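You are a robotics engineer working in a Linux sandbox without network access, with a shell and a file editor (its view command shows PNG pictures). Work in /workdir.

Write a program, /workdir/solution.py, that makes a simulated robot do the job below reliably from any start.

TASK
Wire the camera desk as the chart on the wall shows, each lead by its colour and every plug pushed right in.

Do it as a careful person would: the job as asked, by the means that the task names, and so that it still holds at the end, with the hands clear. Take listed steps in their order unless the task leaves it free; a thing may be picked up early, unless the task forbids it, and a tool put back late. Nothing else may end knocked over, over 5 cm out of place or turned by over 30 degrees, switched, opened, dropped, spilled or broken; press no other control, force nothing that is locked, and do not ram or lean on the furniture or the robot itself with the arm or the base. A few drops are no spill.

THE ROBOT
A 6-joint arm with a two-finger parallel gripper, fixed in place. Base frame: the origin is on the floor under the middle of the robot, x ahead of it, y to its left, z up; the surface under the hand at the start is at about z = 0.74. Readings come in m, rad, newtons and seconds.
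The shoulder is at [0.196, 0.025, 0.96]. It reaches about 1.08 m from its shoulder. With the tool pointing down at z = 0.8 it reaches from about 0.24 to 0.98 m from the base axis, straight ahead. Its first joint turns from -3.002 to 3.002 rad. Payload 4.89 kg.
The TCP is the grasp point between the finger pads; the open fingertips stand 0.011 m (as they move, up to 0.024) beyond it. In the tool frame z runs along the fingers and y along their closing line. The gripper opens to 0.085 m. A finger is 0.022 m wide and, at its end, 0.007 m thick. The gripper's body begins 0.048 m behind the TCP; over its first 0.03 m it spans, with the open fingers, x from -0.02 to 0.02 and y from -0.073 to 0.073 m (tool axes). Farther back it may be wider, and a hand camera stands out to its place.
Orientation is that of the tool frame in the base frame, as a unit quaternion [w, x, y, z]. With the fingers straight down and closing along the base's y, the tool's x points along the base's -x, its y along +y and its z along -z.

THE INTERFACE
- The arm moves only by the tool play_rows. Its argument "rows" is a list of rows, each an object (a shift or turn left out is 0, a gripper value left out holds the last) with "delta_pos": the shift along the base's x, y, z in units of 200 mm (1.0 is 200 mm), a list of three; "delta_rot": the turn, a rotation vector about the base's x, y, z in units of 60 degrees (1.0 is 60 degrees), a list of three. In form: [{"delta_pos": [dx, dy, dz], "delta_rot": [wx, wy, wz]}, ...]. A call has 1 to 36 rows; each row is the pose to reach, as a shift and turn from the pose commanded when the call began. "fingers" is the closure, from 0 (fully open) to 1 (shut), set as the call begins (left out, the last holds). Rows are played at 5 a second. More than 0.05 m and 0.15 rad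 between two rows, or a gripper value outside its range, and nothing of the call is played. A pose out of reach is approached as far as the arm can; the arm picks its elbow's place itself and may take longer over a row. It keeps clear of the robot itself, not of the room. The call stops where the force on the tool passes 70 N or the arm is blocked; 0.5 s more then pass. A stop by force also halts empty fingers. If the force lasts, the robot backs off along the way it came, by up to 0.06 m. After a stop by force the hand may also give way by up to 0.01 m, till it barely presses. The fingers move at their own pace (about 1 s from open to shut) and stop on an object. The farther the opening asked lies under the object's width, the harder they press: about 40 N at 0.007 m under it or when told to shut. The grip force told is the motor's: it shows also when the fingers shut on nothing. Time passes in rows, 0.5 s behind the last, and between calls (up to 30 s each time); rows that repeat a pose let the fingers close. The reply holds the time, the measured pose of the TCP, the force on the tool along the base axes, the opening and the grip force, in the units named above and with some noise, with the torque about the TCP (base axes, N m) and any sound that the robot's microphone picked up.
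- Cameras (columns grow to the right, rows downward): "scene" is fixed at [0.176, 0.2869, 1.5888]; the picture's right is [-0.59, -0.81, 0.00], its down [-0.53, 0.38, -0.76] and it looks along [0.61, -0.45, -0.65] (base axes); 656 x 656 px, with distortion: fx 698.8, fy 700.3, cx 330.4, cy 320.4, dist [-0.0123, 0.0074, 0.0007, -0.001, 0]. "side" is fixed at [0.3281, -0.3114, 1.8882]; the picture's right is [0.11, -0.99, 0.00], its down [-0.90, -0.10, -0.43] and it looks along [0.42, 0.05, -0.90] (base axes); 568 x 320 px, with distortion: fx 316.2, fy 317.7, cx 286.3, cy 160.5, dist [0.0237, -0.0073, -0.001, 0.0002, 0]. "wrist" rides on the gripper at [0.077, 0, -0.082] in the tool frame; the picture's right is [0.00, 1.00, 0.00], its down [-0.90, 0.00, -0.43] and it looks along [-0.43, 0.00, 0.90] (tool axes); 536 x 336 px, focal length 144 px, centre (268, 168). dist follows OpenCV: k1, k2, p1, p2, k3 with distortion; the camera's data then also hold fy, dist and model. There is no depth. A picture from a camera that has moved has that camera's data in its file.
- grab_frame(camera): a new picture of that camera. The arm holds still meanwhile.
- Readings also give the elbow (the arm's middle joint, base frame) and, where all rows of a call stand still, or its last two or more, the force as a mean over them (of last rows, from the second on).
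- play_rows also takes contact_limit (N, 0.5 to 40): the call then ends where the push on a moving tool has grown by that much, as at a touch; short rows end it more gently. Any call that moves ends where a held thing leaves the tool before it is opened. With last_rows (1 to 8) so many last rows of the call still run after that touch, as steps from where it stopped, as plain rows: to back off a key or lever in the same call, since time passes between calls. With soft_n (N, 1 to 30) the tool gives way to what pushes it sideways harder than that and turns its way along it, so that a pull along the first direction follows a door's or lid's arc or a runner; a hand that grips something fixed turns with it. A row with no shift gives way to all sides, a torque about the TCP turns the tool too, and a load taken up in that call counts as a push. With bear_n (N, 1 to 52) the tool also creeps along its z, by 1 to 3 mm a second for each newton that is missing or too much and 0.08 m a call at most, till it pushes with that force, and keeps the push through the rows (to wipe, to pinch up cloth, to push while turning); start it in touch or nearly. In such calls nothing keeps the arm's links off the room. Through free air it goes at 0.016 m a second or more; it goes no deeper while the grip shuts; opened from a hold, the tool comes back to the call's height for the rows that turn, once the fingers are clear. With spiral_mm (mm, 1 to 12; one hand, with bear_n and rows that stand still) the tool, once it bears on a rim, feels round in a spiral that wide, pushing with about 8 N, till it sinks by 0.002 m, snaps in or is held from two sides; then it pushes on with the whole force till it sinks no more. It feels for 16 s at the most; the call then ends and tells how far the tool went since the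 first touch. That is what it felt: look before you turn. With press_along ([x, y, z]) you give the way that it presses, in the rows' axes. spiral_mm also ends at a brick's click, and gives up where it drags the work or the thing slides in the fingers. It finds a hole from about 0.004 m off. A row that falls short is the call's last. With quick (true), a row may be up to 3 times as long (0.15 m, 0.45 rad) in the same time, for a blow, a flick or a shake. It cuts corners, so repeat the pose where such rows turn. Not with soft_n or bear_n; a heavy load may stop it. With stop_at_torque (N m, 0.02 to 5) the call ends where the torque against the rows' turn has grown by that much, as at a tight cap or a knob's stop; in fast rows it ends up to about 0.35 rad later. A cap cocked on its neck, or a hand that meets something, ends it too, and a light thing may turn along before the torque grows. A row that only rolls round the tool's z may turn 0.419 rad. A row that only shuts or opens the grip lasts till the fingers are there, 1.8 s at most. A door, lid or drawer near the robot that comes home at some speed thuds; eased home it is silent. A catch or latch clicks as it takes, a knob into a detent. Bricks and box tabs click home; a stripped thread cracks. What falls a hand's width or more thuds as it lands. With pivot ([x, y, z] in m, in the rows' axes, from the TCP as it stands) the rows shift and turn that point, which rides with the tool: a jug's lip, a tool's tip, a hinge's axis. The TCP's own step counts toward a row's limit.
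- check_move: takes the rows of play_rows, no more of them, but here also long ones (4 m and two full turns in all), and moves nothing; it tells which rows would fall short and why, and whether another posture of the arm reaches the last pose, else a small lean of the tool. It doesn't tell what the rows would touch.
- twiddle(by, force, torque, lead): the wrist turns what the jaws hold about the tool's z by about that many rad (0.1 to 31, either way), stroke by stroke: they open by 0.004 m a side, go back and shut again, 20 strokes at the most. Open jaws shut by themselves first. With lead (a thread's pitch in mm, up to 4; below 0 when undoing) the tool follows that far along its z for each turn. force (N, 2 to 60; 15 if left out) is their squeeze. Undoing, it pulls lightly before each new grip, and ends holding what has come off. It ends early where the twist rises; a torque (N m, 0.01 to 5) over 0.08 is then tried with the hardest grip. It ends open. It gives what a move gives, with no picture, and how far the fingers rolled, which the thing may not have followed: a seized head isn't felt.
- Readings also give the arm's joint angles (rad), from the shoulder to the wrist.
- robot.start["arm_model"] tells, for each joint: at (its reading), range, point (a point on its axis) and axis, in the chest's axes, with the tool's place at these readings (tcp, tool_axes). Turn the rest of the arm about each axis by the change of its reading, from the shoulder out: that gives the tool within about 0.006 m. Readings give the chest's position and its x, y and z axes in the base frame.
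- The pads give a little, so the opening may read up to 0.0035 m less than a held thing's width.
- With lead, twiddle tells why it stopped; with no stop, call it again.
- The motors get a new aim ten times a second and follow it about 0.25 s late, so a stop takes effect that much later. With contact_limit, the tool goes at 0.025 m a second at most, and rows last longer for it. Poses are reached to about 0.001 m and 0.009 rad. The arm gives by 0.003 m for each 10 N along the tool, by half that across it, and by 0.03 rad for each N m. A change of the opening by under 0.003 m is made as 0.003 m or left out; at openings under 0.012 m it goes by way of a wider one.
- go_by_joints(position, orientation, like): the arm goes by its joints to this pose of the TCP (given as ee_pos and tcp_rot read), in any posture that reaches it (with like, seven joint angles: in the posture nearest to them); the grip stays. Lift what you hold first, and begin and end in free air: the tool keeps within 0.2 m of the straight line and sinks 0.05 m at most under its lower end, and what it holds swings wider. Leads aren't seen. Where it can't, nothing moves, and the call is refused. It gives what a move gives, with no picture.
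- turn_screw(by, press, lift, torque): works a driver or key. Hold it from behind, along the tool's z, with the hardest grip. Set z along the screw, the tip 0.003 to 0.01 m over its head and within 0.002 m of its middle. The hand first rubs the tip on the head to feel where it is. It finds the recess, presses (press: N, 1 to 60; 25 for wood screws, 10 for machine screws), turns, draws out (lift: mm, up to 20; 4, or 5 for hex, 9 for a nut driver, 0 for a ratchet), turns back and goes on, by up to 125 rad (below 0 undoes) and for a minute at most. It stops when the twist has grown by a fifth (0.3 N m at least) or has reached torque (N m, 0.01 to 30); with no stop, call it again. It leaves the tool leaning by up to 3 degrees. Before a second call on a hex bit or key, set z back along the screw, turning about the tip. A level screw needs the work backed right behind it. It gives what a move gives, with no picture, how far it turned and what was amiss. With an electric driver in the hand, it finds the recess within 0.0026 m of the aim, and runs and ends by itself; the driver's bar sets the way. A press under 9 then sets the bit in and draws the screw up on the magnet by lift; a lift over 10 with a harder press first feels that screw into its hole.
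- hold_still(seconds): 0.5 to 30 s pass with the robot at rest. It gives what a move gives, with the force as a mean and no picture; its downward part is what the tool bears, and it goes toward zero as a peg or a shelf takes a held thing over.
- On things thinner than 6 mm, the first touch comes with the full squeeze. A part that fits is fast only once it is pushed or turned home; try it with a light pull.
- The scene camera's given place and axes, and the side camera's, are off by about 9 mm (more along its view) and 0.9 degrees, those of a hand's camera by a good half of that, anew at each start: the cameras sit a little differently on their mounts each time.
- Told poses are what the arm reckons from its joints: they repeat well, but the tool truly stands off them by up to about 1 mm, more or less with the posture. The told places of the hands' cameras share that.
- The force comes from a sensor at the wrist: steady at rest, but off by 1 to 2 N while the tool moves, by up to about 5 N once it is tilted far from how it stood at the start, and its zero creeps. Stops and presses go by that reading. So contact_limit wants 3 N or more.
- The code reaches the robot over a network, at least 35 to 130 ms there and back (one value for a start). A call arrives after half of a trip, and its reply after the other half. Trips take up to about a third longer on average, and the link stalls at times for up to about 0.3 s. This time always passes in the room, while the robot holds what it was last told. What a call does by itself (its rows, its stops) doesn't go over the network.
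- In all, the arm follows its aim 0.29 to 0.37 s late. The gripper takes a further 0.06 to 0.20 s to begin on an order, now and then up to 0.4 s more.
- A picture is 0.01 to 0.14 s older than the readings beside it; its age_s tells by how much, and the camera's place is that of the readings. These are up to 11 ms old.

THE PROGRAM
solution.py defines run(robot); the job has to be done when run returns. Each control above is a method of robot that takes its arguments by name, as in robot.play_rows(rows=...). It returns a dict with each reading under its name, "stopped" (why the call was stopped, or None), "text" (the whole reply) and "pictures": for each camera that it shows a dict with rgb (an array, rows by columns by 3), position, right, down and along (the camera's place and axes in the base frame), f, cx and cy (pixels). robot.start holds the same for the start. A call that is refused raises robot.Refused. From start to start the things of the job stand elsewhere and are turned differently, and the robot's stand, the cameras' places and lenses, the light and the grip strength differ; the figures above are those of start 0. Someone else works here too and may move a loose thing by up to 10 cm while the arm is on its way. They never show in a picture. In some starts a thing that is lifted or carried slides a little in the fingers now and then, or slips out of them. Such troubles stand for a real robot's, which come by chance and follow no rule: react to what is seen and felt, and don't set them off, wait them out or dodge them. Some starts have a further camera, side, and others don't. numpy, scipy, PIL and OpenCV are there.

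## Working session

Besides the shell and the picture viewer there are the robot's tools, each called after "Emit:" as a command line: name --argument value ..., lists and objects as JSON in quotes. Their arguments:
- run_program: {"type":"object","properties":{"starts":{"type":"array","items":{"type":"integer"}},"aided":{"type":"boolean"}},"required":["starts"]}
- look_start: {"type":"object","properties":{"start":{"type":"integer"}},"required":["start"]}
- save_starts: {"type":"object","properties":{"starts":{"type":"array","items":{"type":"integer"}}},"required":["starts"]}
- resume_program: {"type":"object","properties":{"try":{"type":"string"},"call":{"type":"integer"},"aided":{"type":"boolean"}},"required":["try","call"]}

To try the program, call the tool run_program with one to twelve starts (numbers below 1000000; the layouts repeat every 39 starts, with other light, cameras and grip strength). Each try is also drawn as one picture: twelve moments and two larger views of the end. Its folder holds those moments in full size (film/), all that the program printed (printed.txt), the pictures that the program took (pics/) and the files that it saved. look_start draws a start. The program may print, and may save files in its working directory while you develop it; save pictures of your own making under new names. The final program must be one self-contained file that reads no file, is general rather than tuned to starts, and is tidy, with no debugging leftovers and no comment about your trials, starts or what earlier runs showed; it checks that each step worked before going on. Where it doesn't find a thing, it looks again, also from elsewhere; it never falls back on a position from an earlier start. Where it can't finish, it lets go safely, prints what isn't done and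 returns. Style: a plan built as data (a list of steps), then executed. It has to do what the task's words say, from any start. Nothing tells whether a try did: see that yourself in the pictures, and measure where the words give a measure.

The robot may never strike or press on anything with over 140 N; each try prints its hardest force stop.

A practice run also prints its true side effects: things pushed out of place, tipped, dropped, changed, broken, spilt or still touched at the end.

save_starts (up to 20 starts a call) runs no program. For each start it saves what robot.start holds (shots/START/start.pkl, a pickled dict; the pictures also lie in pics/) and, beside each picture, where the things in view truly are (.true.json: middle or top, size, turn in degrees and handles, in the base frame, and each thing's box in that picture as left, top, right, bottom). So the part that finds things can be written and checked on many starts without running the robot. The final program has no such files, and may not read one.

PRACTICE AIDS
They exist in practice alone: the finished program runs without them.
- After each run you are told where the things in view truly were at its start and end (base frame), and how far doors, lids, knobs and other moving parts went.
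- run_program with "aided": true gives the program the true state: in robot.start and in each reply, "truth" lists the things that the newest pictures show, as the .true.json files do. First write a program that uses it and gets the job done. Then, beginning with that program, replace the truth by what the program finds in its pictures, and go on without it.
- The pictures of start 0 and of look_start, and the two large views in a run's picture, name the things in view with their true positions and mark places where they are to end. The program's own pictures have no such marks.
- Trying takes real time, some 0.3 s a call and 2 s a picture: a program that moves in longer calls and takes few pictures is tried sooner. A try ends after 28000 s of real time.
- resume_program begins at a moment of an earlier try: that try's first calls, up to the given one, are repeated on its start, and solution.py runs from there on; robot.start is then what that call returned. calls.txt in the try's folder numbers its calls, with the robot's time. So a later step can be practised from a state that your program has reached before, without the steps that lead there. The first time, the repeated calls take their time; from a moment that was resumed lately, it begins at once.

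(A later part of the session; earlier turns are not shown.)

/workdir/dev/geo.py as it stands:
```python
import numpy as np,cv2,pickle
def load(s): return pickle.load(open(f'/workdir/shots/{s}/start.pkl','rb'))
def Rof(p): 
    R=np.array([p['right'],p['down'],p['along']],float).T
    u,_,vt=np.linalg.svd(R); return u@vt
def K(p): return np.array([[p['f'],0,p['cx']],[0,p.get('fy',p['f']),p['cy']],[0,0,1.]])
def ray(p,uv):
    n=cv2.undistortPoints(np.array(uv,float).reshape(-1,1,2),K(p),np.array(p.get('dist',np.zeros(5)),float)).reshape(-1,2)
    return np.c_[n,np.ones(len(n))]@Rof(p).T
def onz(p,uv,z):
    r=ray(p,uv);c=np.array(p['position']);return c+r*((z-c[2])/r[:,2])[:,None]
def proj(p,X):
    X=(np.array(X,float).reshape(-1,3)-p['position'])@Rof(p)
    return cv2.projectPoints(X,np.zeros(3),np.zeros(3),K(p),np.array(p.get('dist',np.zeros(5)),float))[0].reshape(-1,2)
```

View /workdir/dev/a.png

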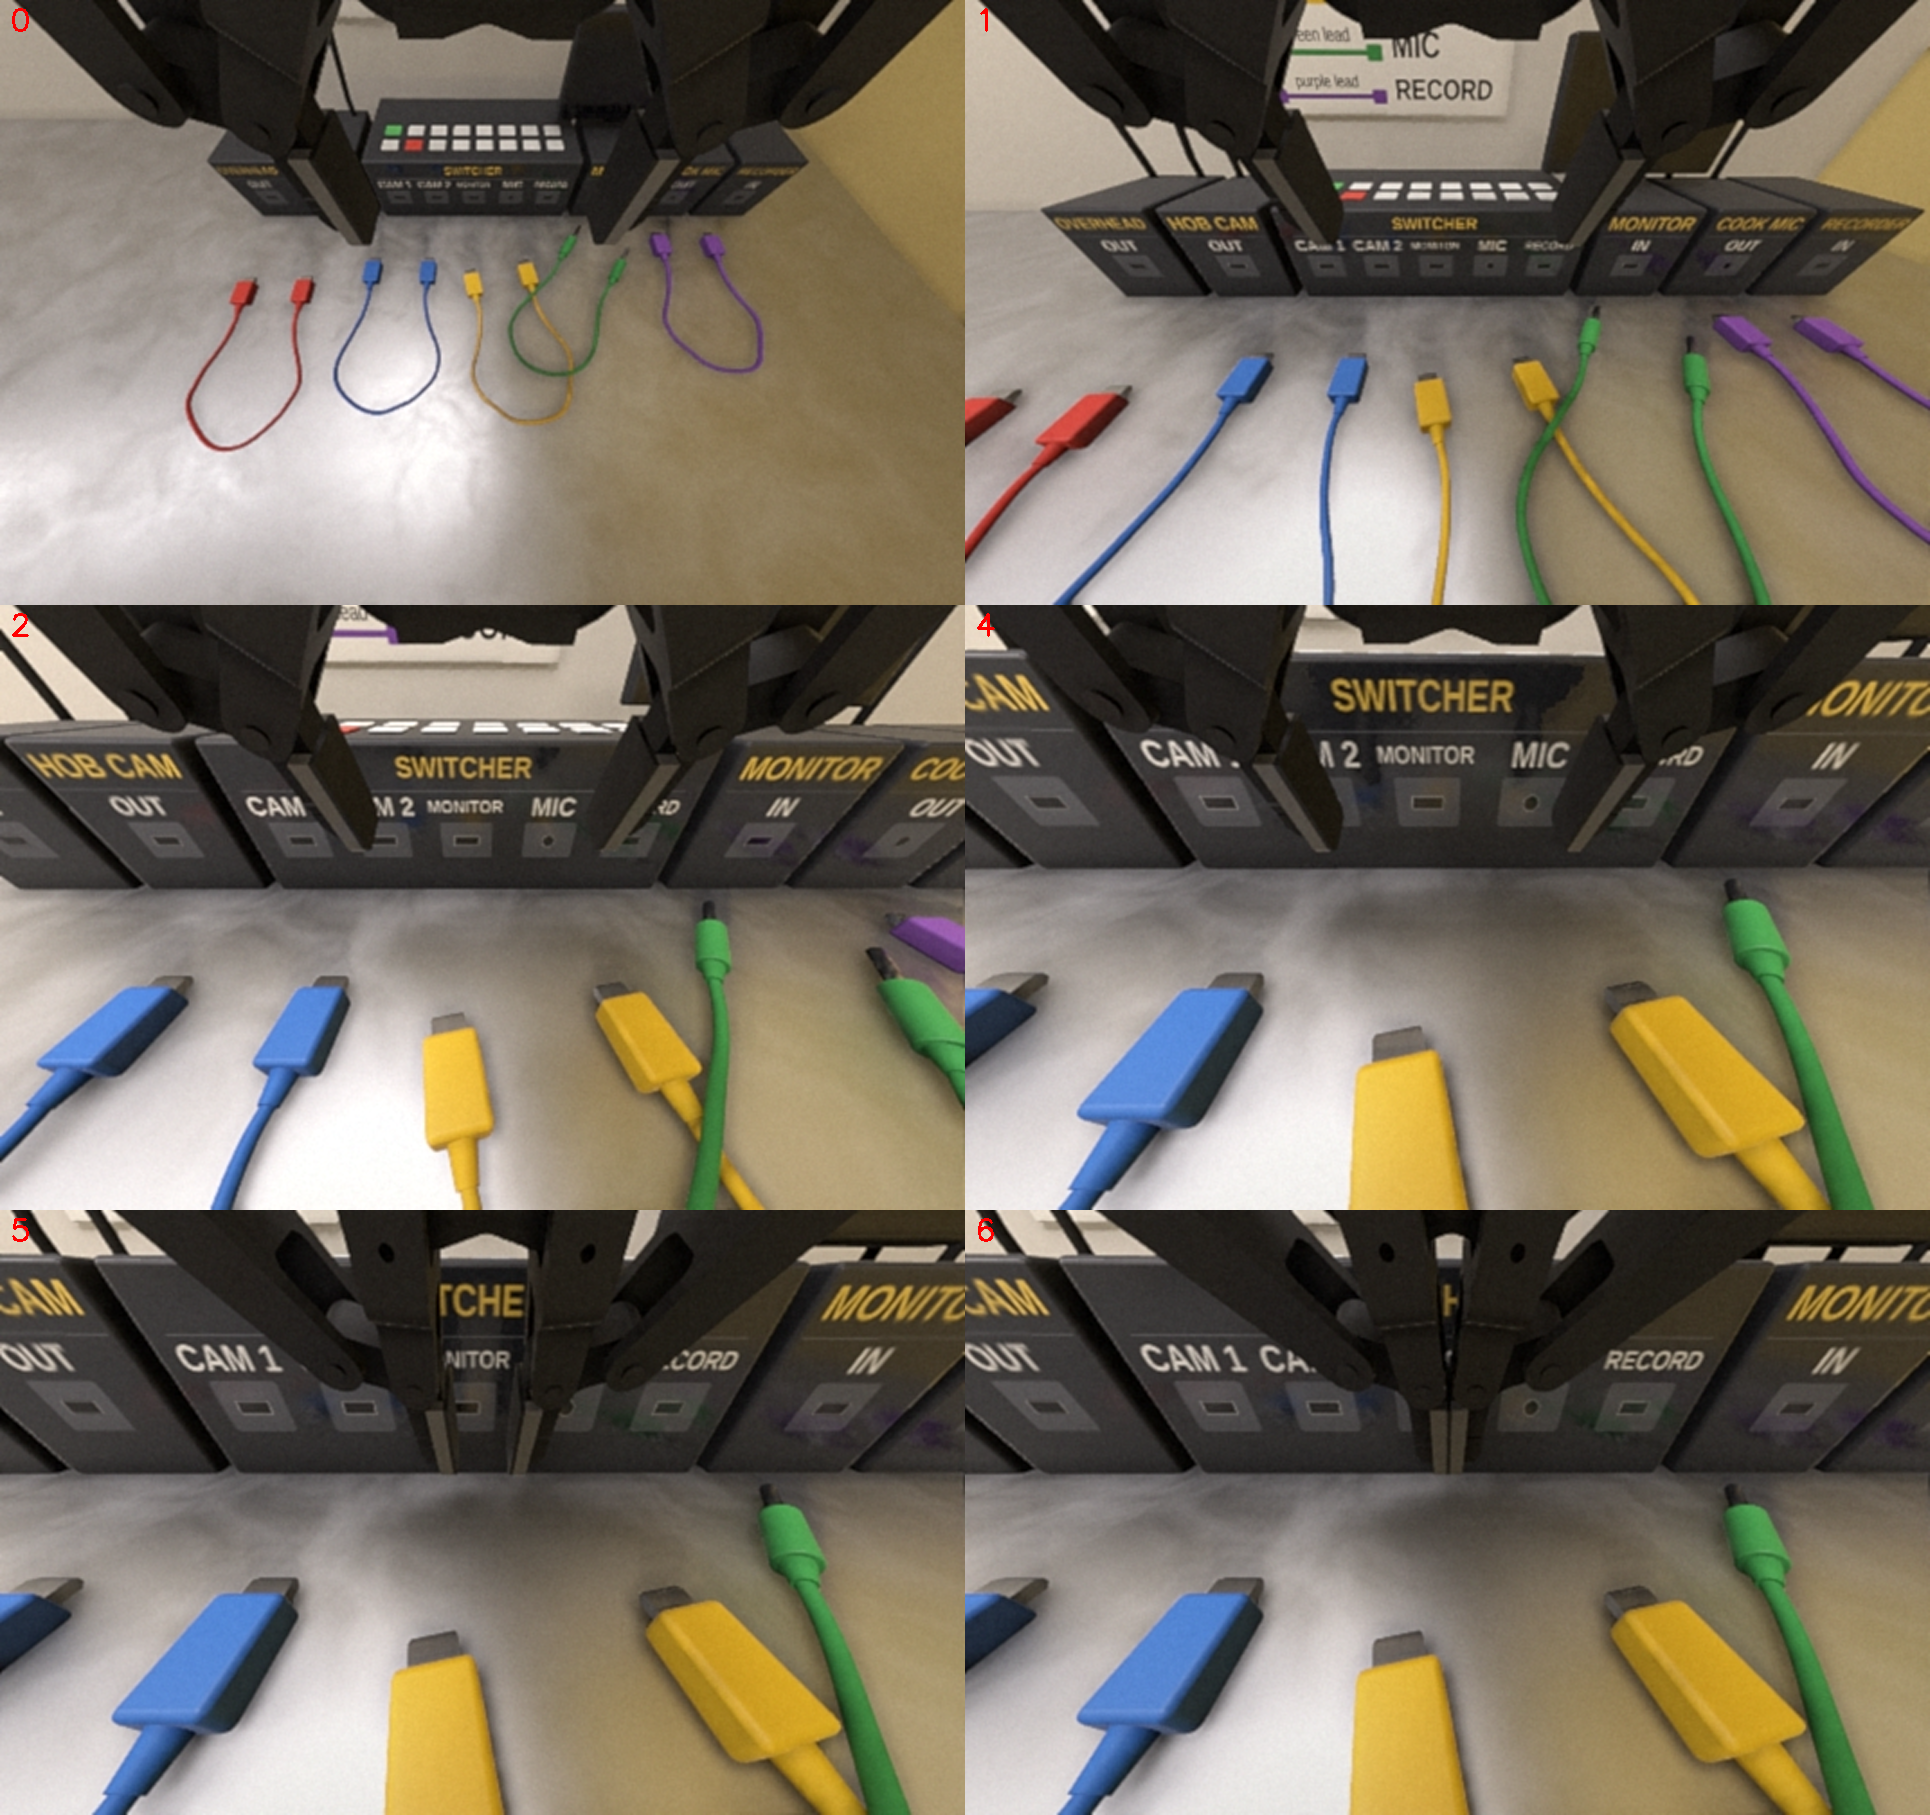

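View /workdir/dev/b.png

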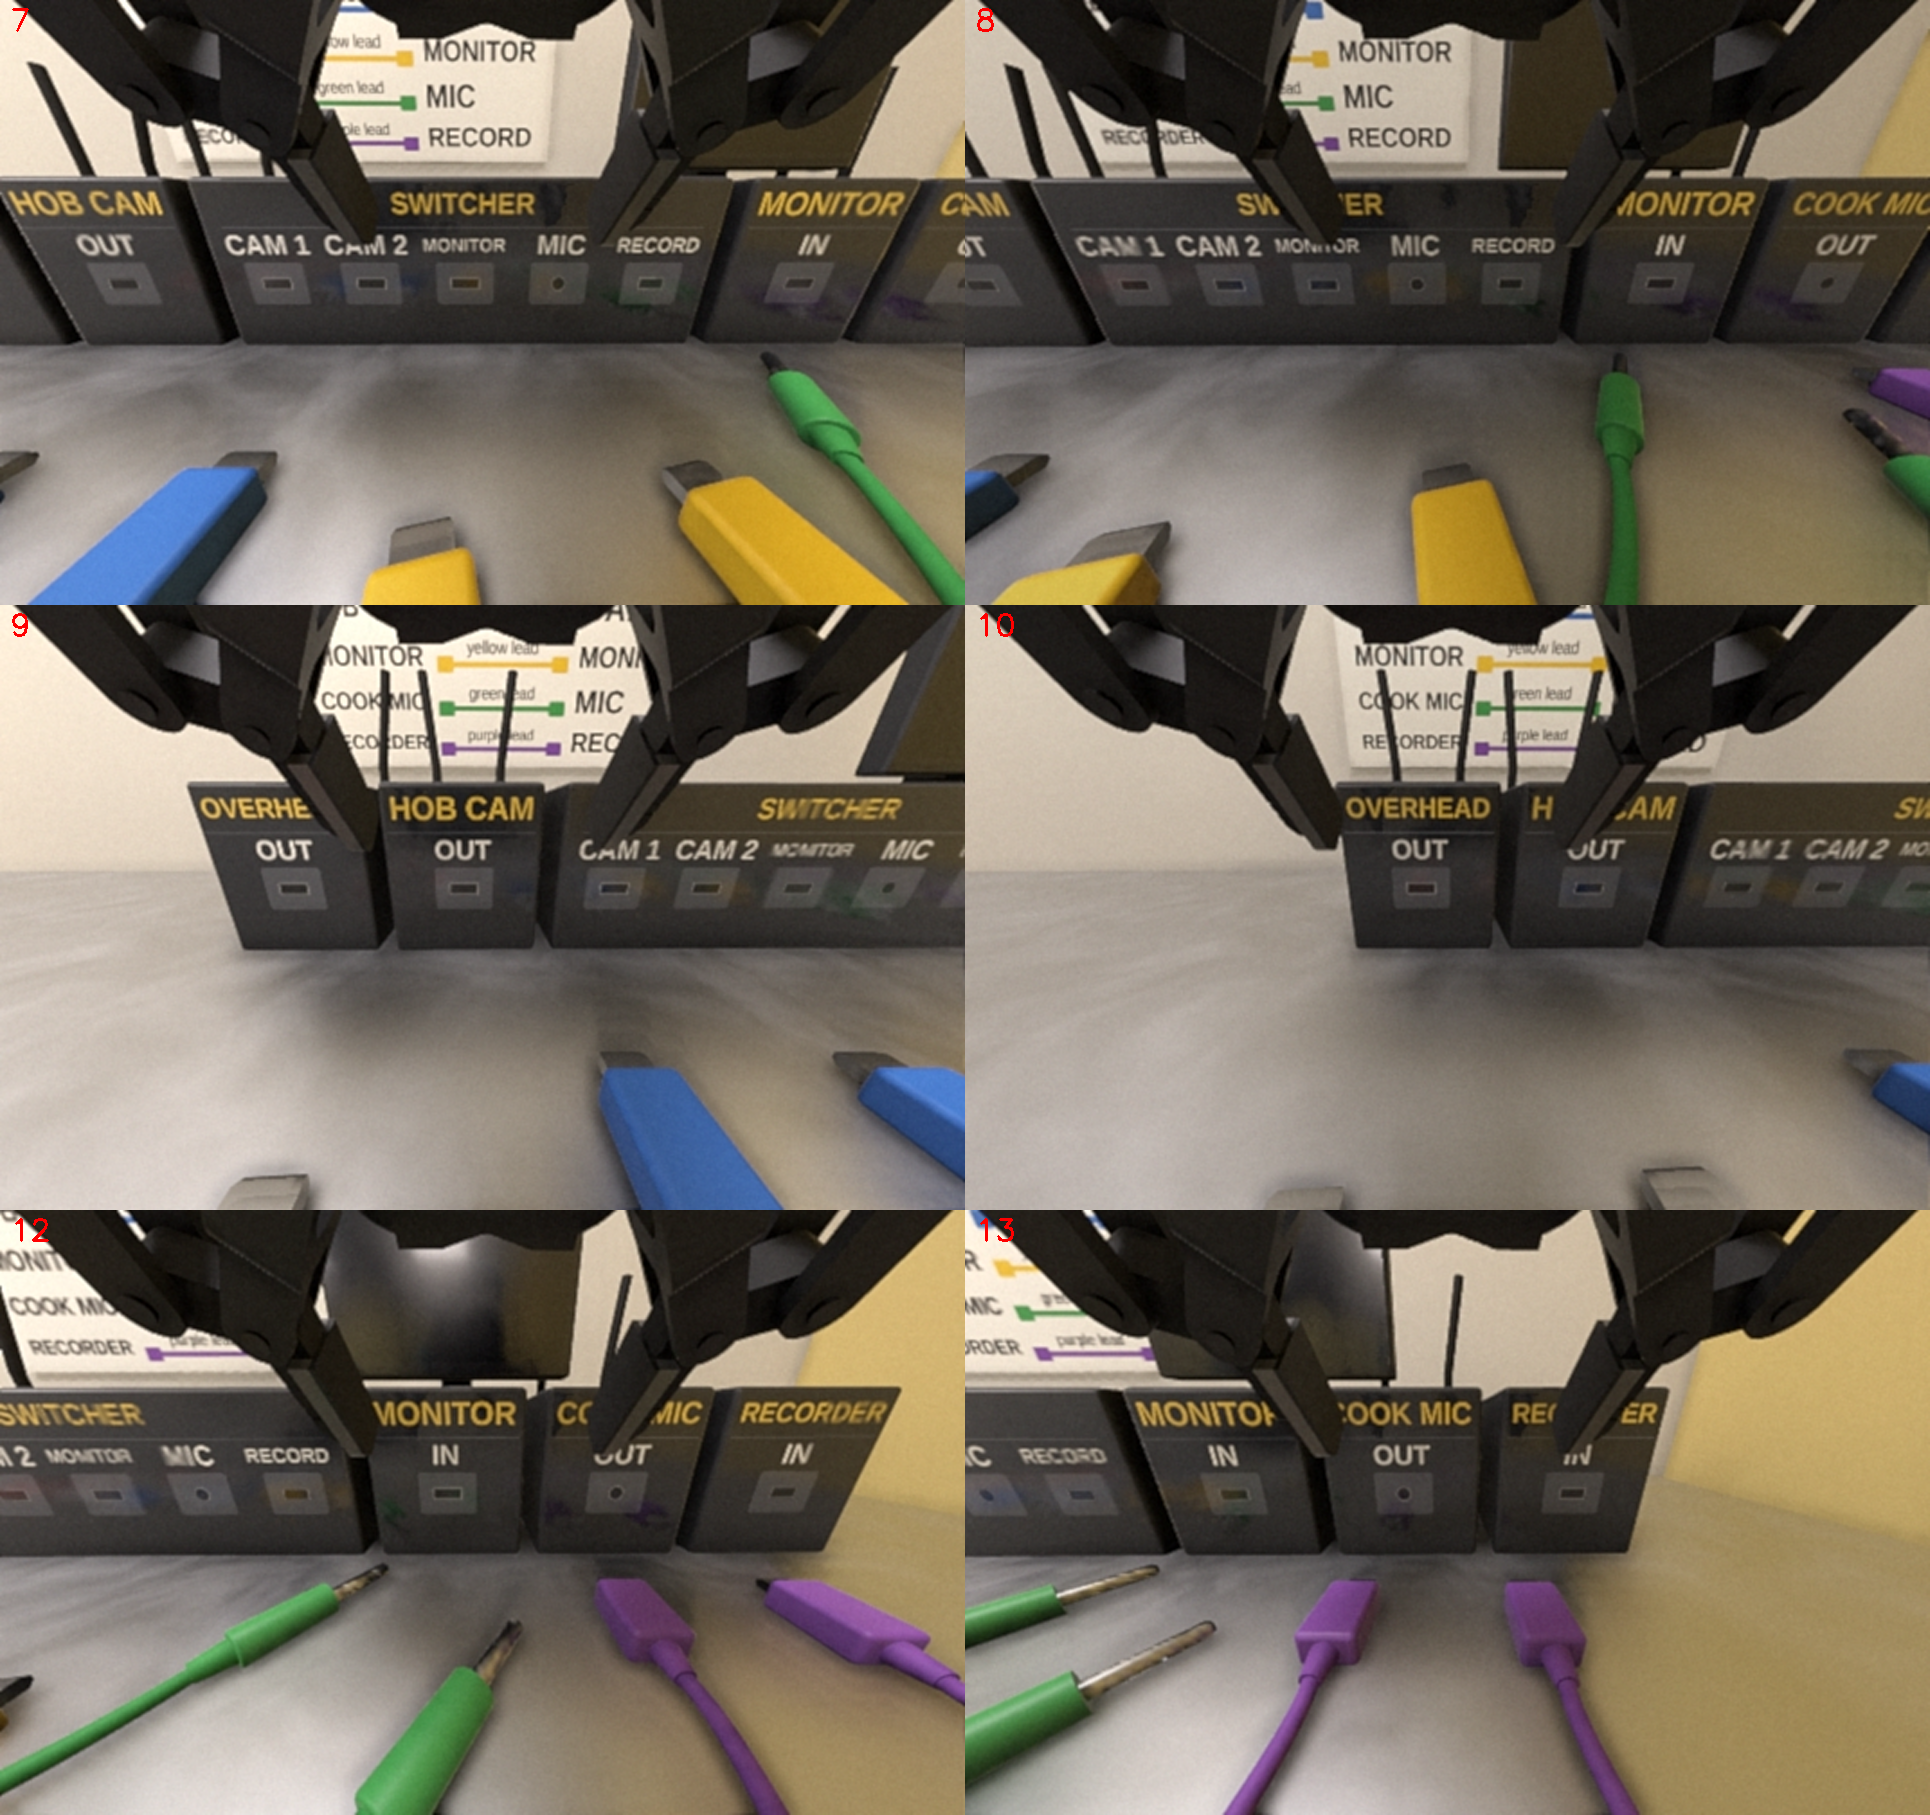

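View /workdir/dev/c.png

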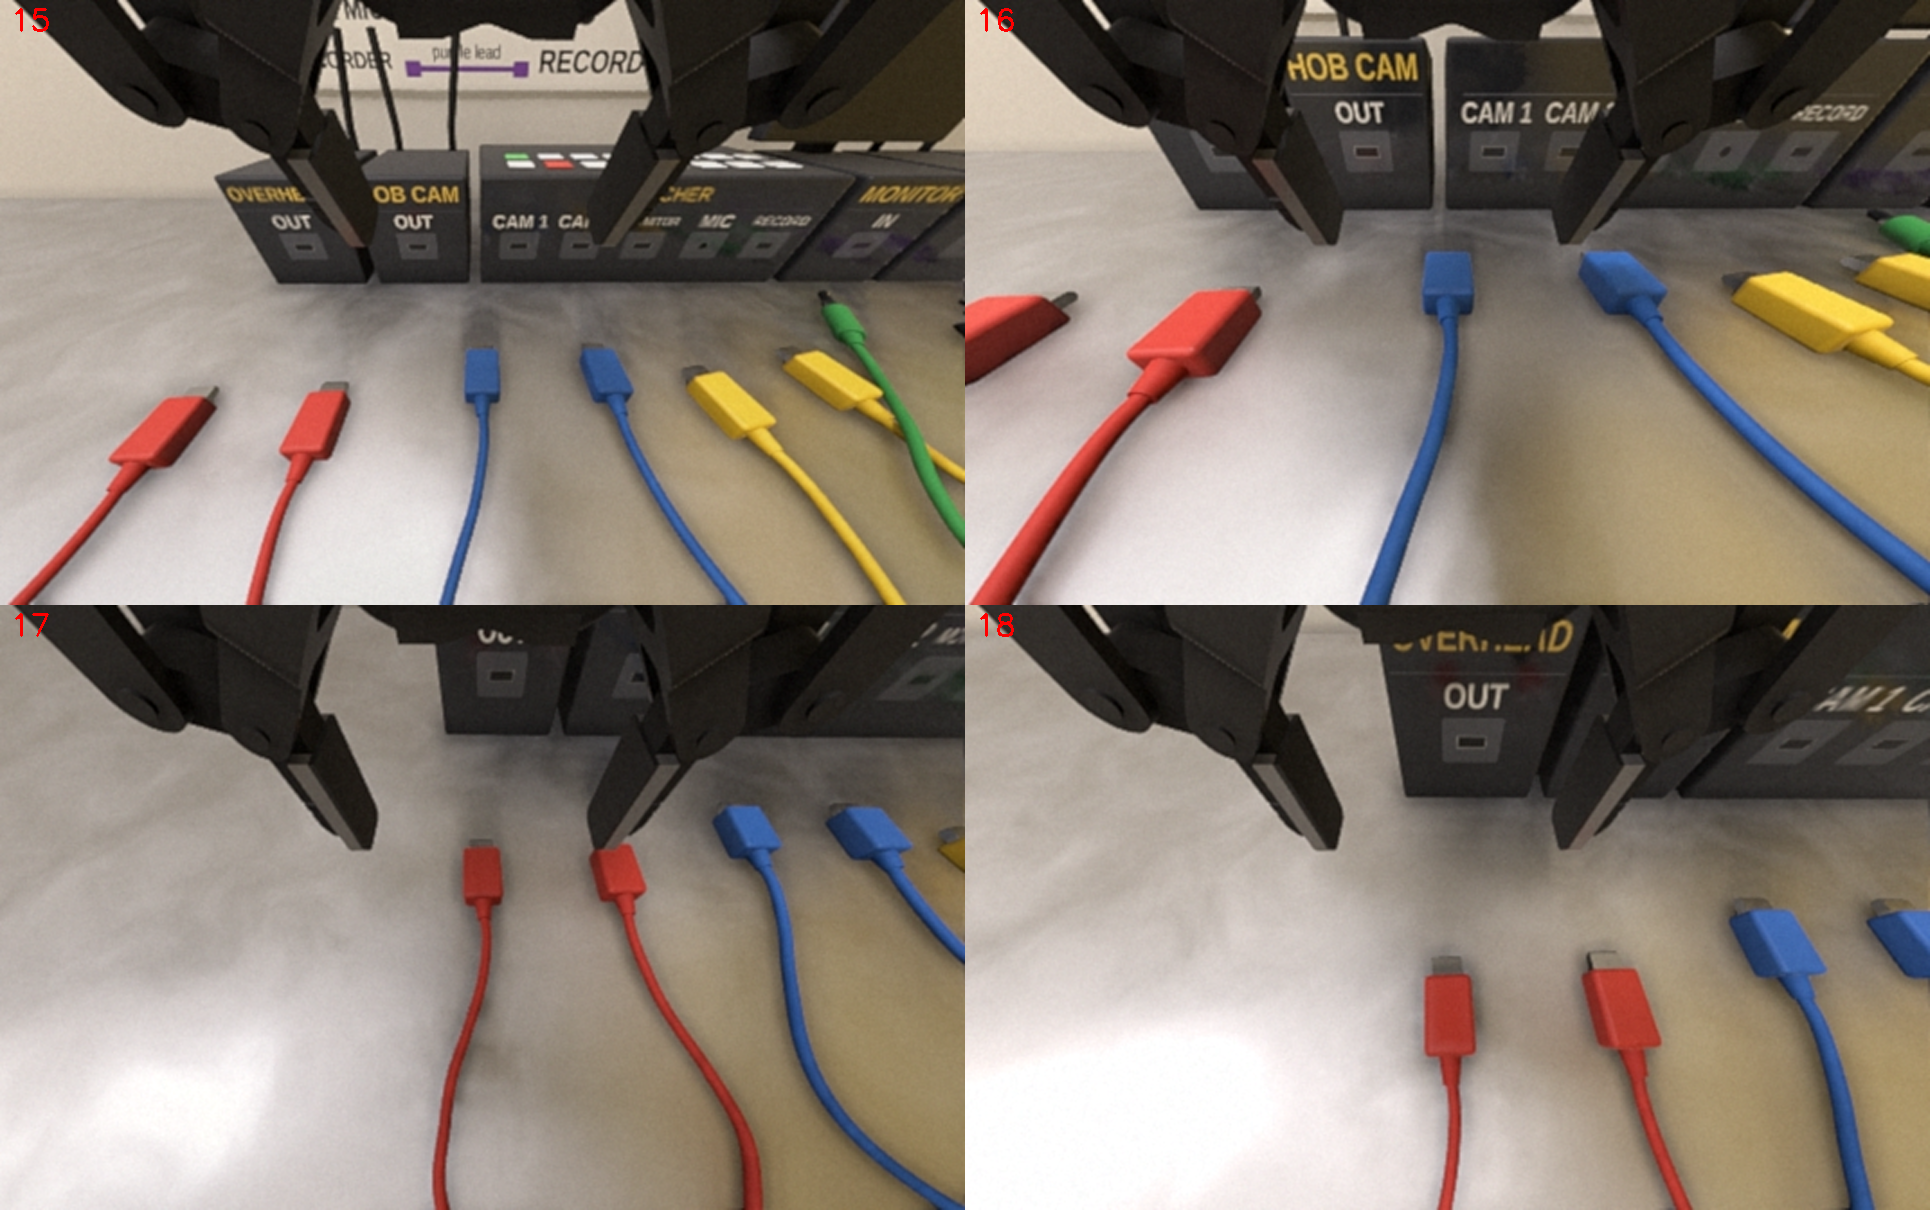

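View /workdir/runs/003_start0/pics/024_scene.png

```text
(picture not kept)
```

```bash
cd /workdir/dev; cat > ba0.py <<'E'
from geo import *
from scipy.spatial.transform import Rotation as Rot
from scipy.optimize import least_squares
L=pickle.load(open('../runs/003_start0/log.pkl','rb'))
V=[L[i]['pictures']['wrist'] for i in (0,1,2,4,7,8,9,10,12,13,14,15,16,17,18)]
def pose(p,h):
    R=Rof(p); return np.array(p['position'])+R@h[:3], R@Rot.from_rotvec(h[3:6]).as_matrix()
def pr(p,h,X):
    c,R=pose(p,h); Y=(X-c)@R
    return Y[...,:2]/Y[...,2:]*p['f']+[p['cx']-.5,p['cy']-.5]
# hand mask in upright picture
M=np.full((336,536),255,np.uint8)
poly=np.array([[0,0],[0,20],[60,70],[130,90],[185,145],[218,145],[218,100],[200,50],[200,30],[335,30],[335,50],[318,100],[318,145],[351,145],[406,90],[476,70],[536,20],[536,0]])
cv2.fillPoly(M,[poly],0); M=M[::-1,::-1].copy()
res=0.0005
ys=np.arange(0.07,-0.73,-res); zs=np.arange(0.84,0.73,-res)
def P(pl,y,z): return np.stack([pl[0]+pl[1]*(y+0.3),y,z],-1)
def rect(p,h,pl):
    Y,Z=np.meshgrid(ys,zs); uv=pr(p,h,P(pl,Y,Z)).astype(np.float32)
    g=cv2.remap(p['rgb'],uv[...,0],uv[...,1],cv2.INTER_CUBIC)
    m=cv2.remap(M,uv[...,0],uv[...,1],cv2.INTER_NEAREST)>0
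    sc=np.minimum(np.linalg.norm(np.gradient(uv,axis=0),axis=-1),np.linalg.norm(np.gradient(uv,axis=1),axis=-1))/res/1000
    return g,m,sc
h=np.zeros(6);pl=np.array([0.85,0.0])
for it in range(5):
    Rr=[rect(p,h,pl) for p in V]
    G=[cv2.GaussianBlur(r[0].astype(np.float32).mean(2),(0,0),1.0) for r in Rr]
    obs=[];pts=[]
    S=24 if it<2 else 6
    for j in range(60,len(ys)-60,40):
        for zc in (0.815,0.795,0.775):
            i=int((0.84-zc)/res); a,b=16,26
            ok=[k for k in range(len(V)) if i-a-S>=0 and Rr[k][1][i-a:i+a,j-b:j+b].all() and Rr[k][2][i,j]>0.4]
            if len(ok)<3: continue
            k0=max(ok,key=lambda k:Rr[k][2][i,j]); T=G[k0][i-a:i+a,j-b:j+b]
            if T.std()<8 or np.abs(np.gradient(T,axis=1)).mean()<1.5: continue
            o=[]
            for k in ok:
                c=cv2.matchTemplate(G[k][i-a-S:i+a+S,j-b-S:j+b+S],T,cv2.TM_CCOEFF_NORMED)
                _,mx,_,(u,v)=cv2.minMaxLoc(c)
                if mx<0.8 or min(u,v)<1 or max(u,v)>2*S-1: continue
                du=(c[v,u-1]-c[v,u+1])/2/(c[v,u-1]-2*mx+c[v,u+1]); dv=(c[v-1,u]-c[v+1,u])/2/(c[v-1,u]-2*mx+c[v+1,u])
                o.append((k,pr(V[k],h,P(pl,np.array(ys[j]-(u+du-S)*res),np.array(zs[i]-(v+dv-S)*res)))))
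            if len(o)>=3:
                obs+=[(len(pts),k,*uv) for k,uv in o]; pts.append((ys[j],zs[i]))
    obs=np.array(obs);pts=np.array(pts)
    def f(x):
        q=x[8:].reshape(-1,2); X=P(x[6:8],q[:,0],q[:,1]); r=np.zeros((len(obs),2))
        for k in range(len(V)):
            s=obs[:,1]==k; r[s]=pr(V[k],x[:6],X[obs[s,0].astype(int)])-obs[s,2:]
        return np.r_[r.ravel(),x[:3]/0.005*0.2,x[3:6]/0.01*0.2]
    s=least_squares(f,np.r_[h,pl,pts.ravel()],loss='soft_l1',f_scale=0.3,x_scale=0.001)
    h=s.x[:6];pl=s.x[6:8]; r=f(s.x)[:-6].reshape(-1,2)
    print(len(pts),len(obs),(h*1000).round(2),pl.round(5),np.median(np.abs(r)).round(3))
for k in range(len(V)): print(k,(obs[:,1]==k).sum(),r[obs[:,1]==k].mean(0).round(2) if (obs[:,1]==k).any() else '')
Rr=[rect(p,h,pl) for p in V]
W=[(r[1]*r[2]**6)[...,None] for r in Rr]
mos=(sum(w*r[0] for w,r in zip(W,Rr))/(sum(W)+1e-9))
pickle.dump((h,pl,mos),open('ba0.pkl','wb'))
m=np.clip(mos*1.6,0,255).astype(np.uint8)[:,:,::-1]
cv2.imwrite('a.png',cv2.resize(np.vstack([m[:,:800],m[:,800:1600]]),None,fx=2,fy=2,interpolation=cv2.INTER_CUBIC))
E
time python3 ba0.py
```

```text
18 80 [ -2.99  -3.64   9.12 -11.86   0.71  -0.66] [0.84613 0.01301] 0.522
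42 177 [ 4.39 -0.34 12.92 -0.41 -6.84  2.68] [8.4172e-01 1.4000e-04] 0.101
52 242 [15.49 -0.42 12.92 -0.54 -7.07  2.77] [8.418e-01 4.700e-04] 0.091
50 226 [15.96 -0.55 12.95 -1.05 -7.11  2.9 ] [8.4176e-01 5.1000e-04] 0.078
51 230 [19.05 -0.58 12.92 -0.89 -7.13  2.9 ] [8.4172e-01 4.9000e-04] 0.082
0 1 [-0.06  0.08]
1 38 [ 0.01 -0.03]
2 25 [-0.09  0.05]
3 11 [-0.   -0.06]
4 27 [-0.03 -0.2 ]
5 22 [-0.04  0.01]
6 18 [0.11 0.07]
7 8 [-0.01 -0.05]
8 23 [0.14 0.09]
9 15 [0.16 0.21]
10 19 [-0.02 -0.25]
11 16 [-0.22  0.11]
12 5 [0.03 0.06]
13 0 
14 2 [-0.01 -0.05]
real	0m8.418s
user	0m10.791s
sys	0m0.702s
```

View /workdir/dev/a.png

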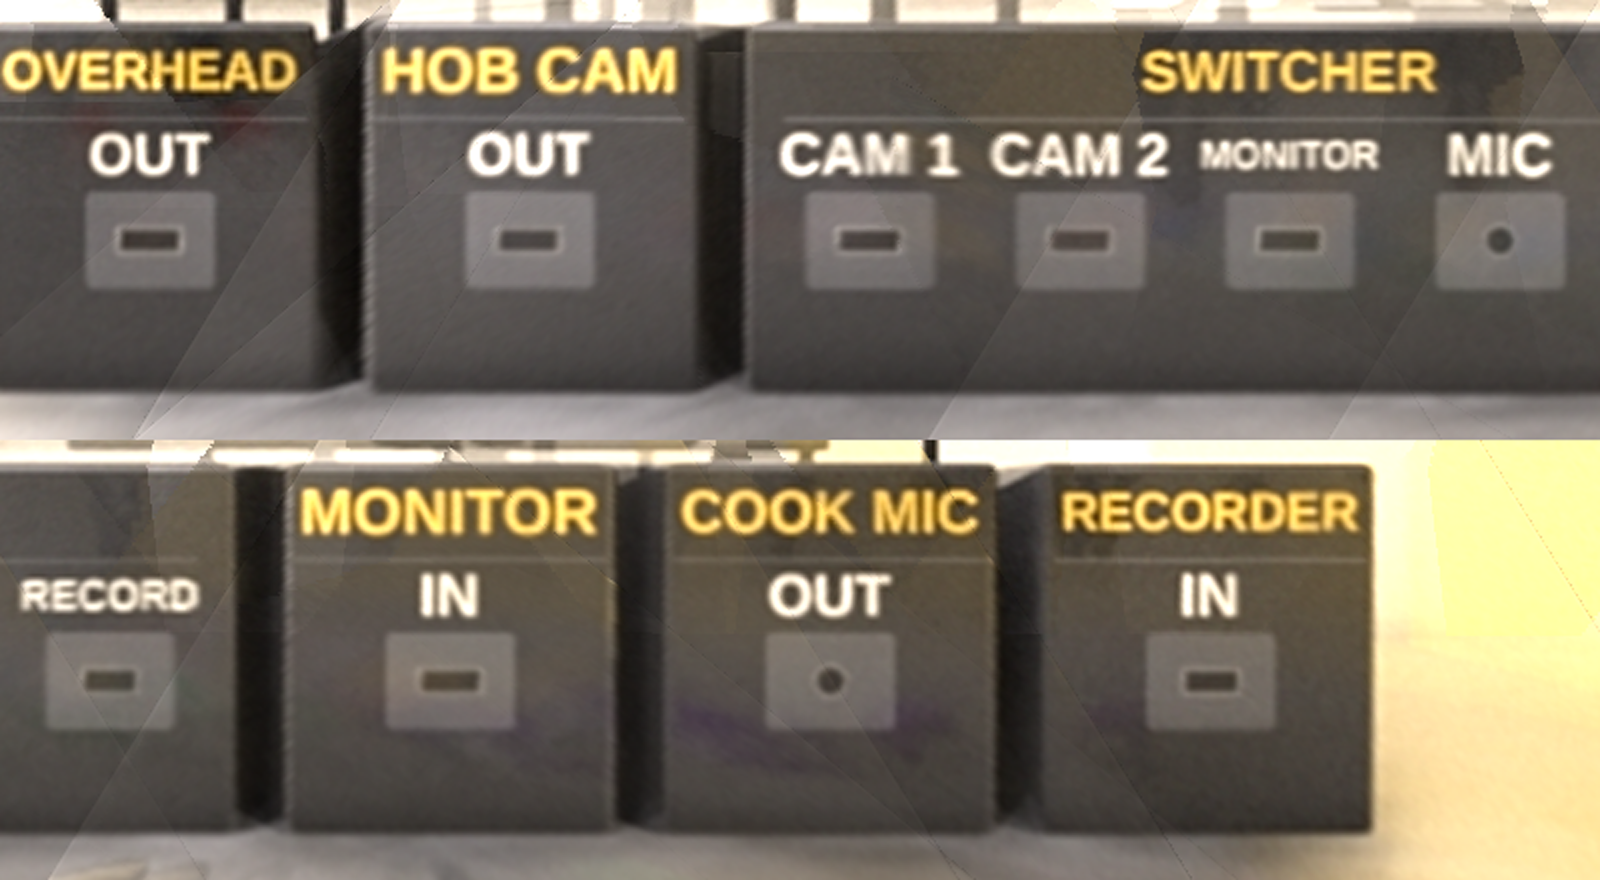

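```bash
cd /workdir/dev; cat > keys0.py <<'E'
exec(open('ba0.py').read().split('# hand mask')[0])
h,pl,mos=pickle.load(open('ba0.pkl','rb'))
res=0.0005
xs=np.arange(1.02,0.82,-res); ys=np.arange(-0.07,-0.47,-res)
out=[]
for z in (0.834,0.838):
  row=[]
  for k in (0,1):
    Y,X=np.meshgrid(ys,xs); uv=pr(V[k],h,np.stack([X,Y,X*0+z],-1)).astype(np.float32)
    row.append(cv2.remap(V[k]['rgb'],uv[...,0],uv[...,1],cv2.INTER_CUBIC)[:,:,::-1])
  out.append(np.hstack(row))
cv2.imwrite('a.png',np.vstack(out))
E
python3 keys0.py
```

```text
(no output)
```

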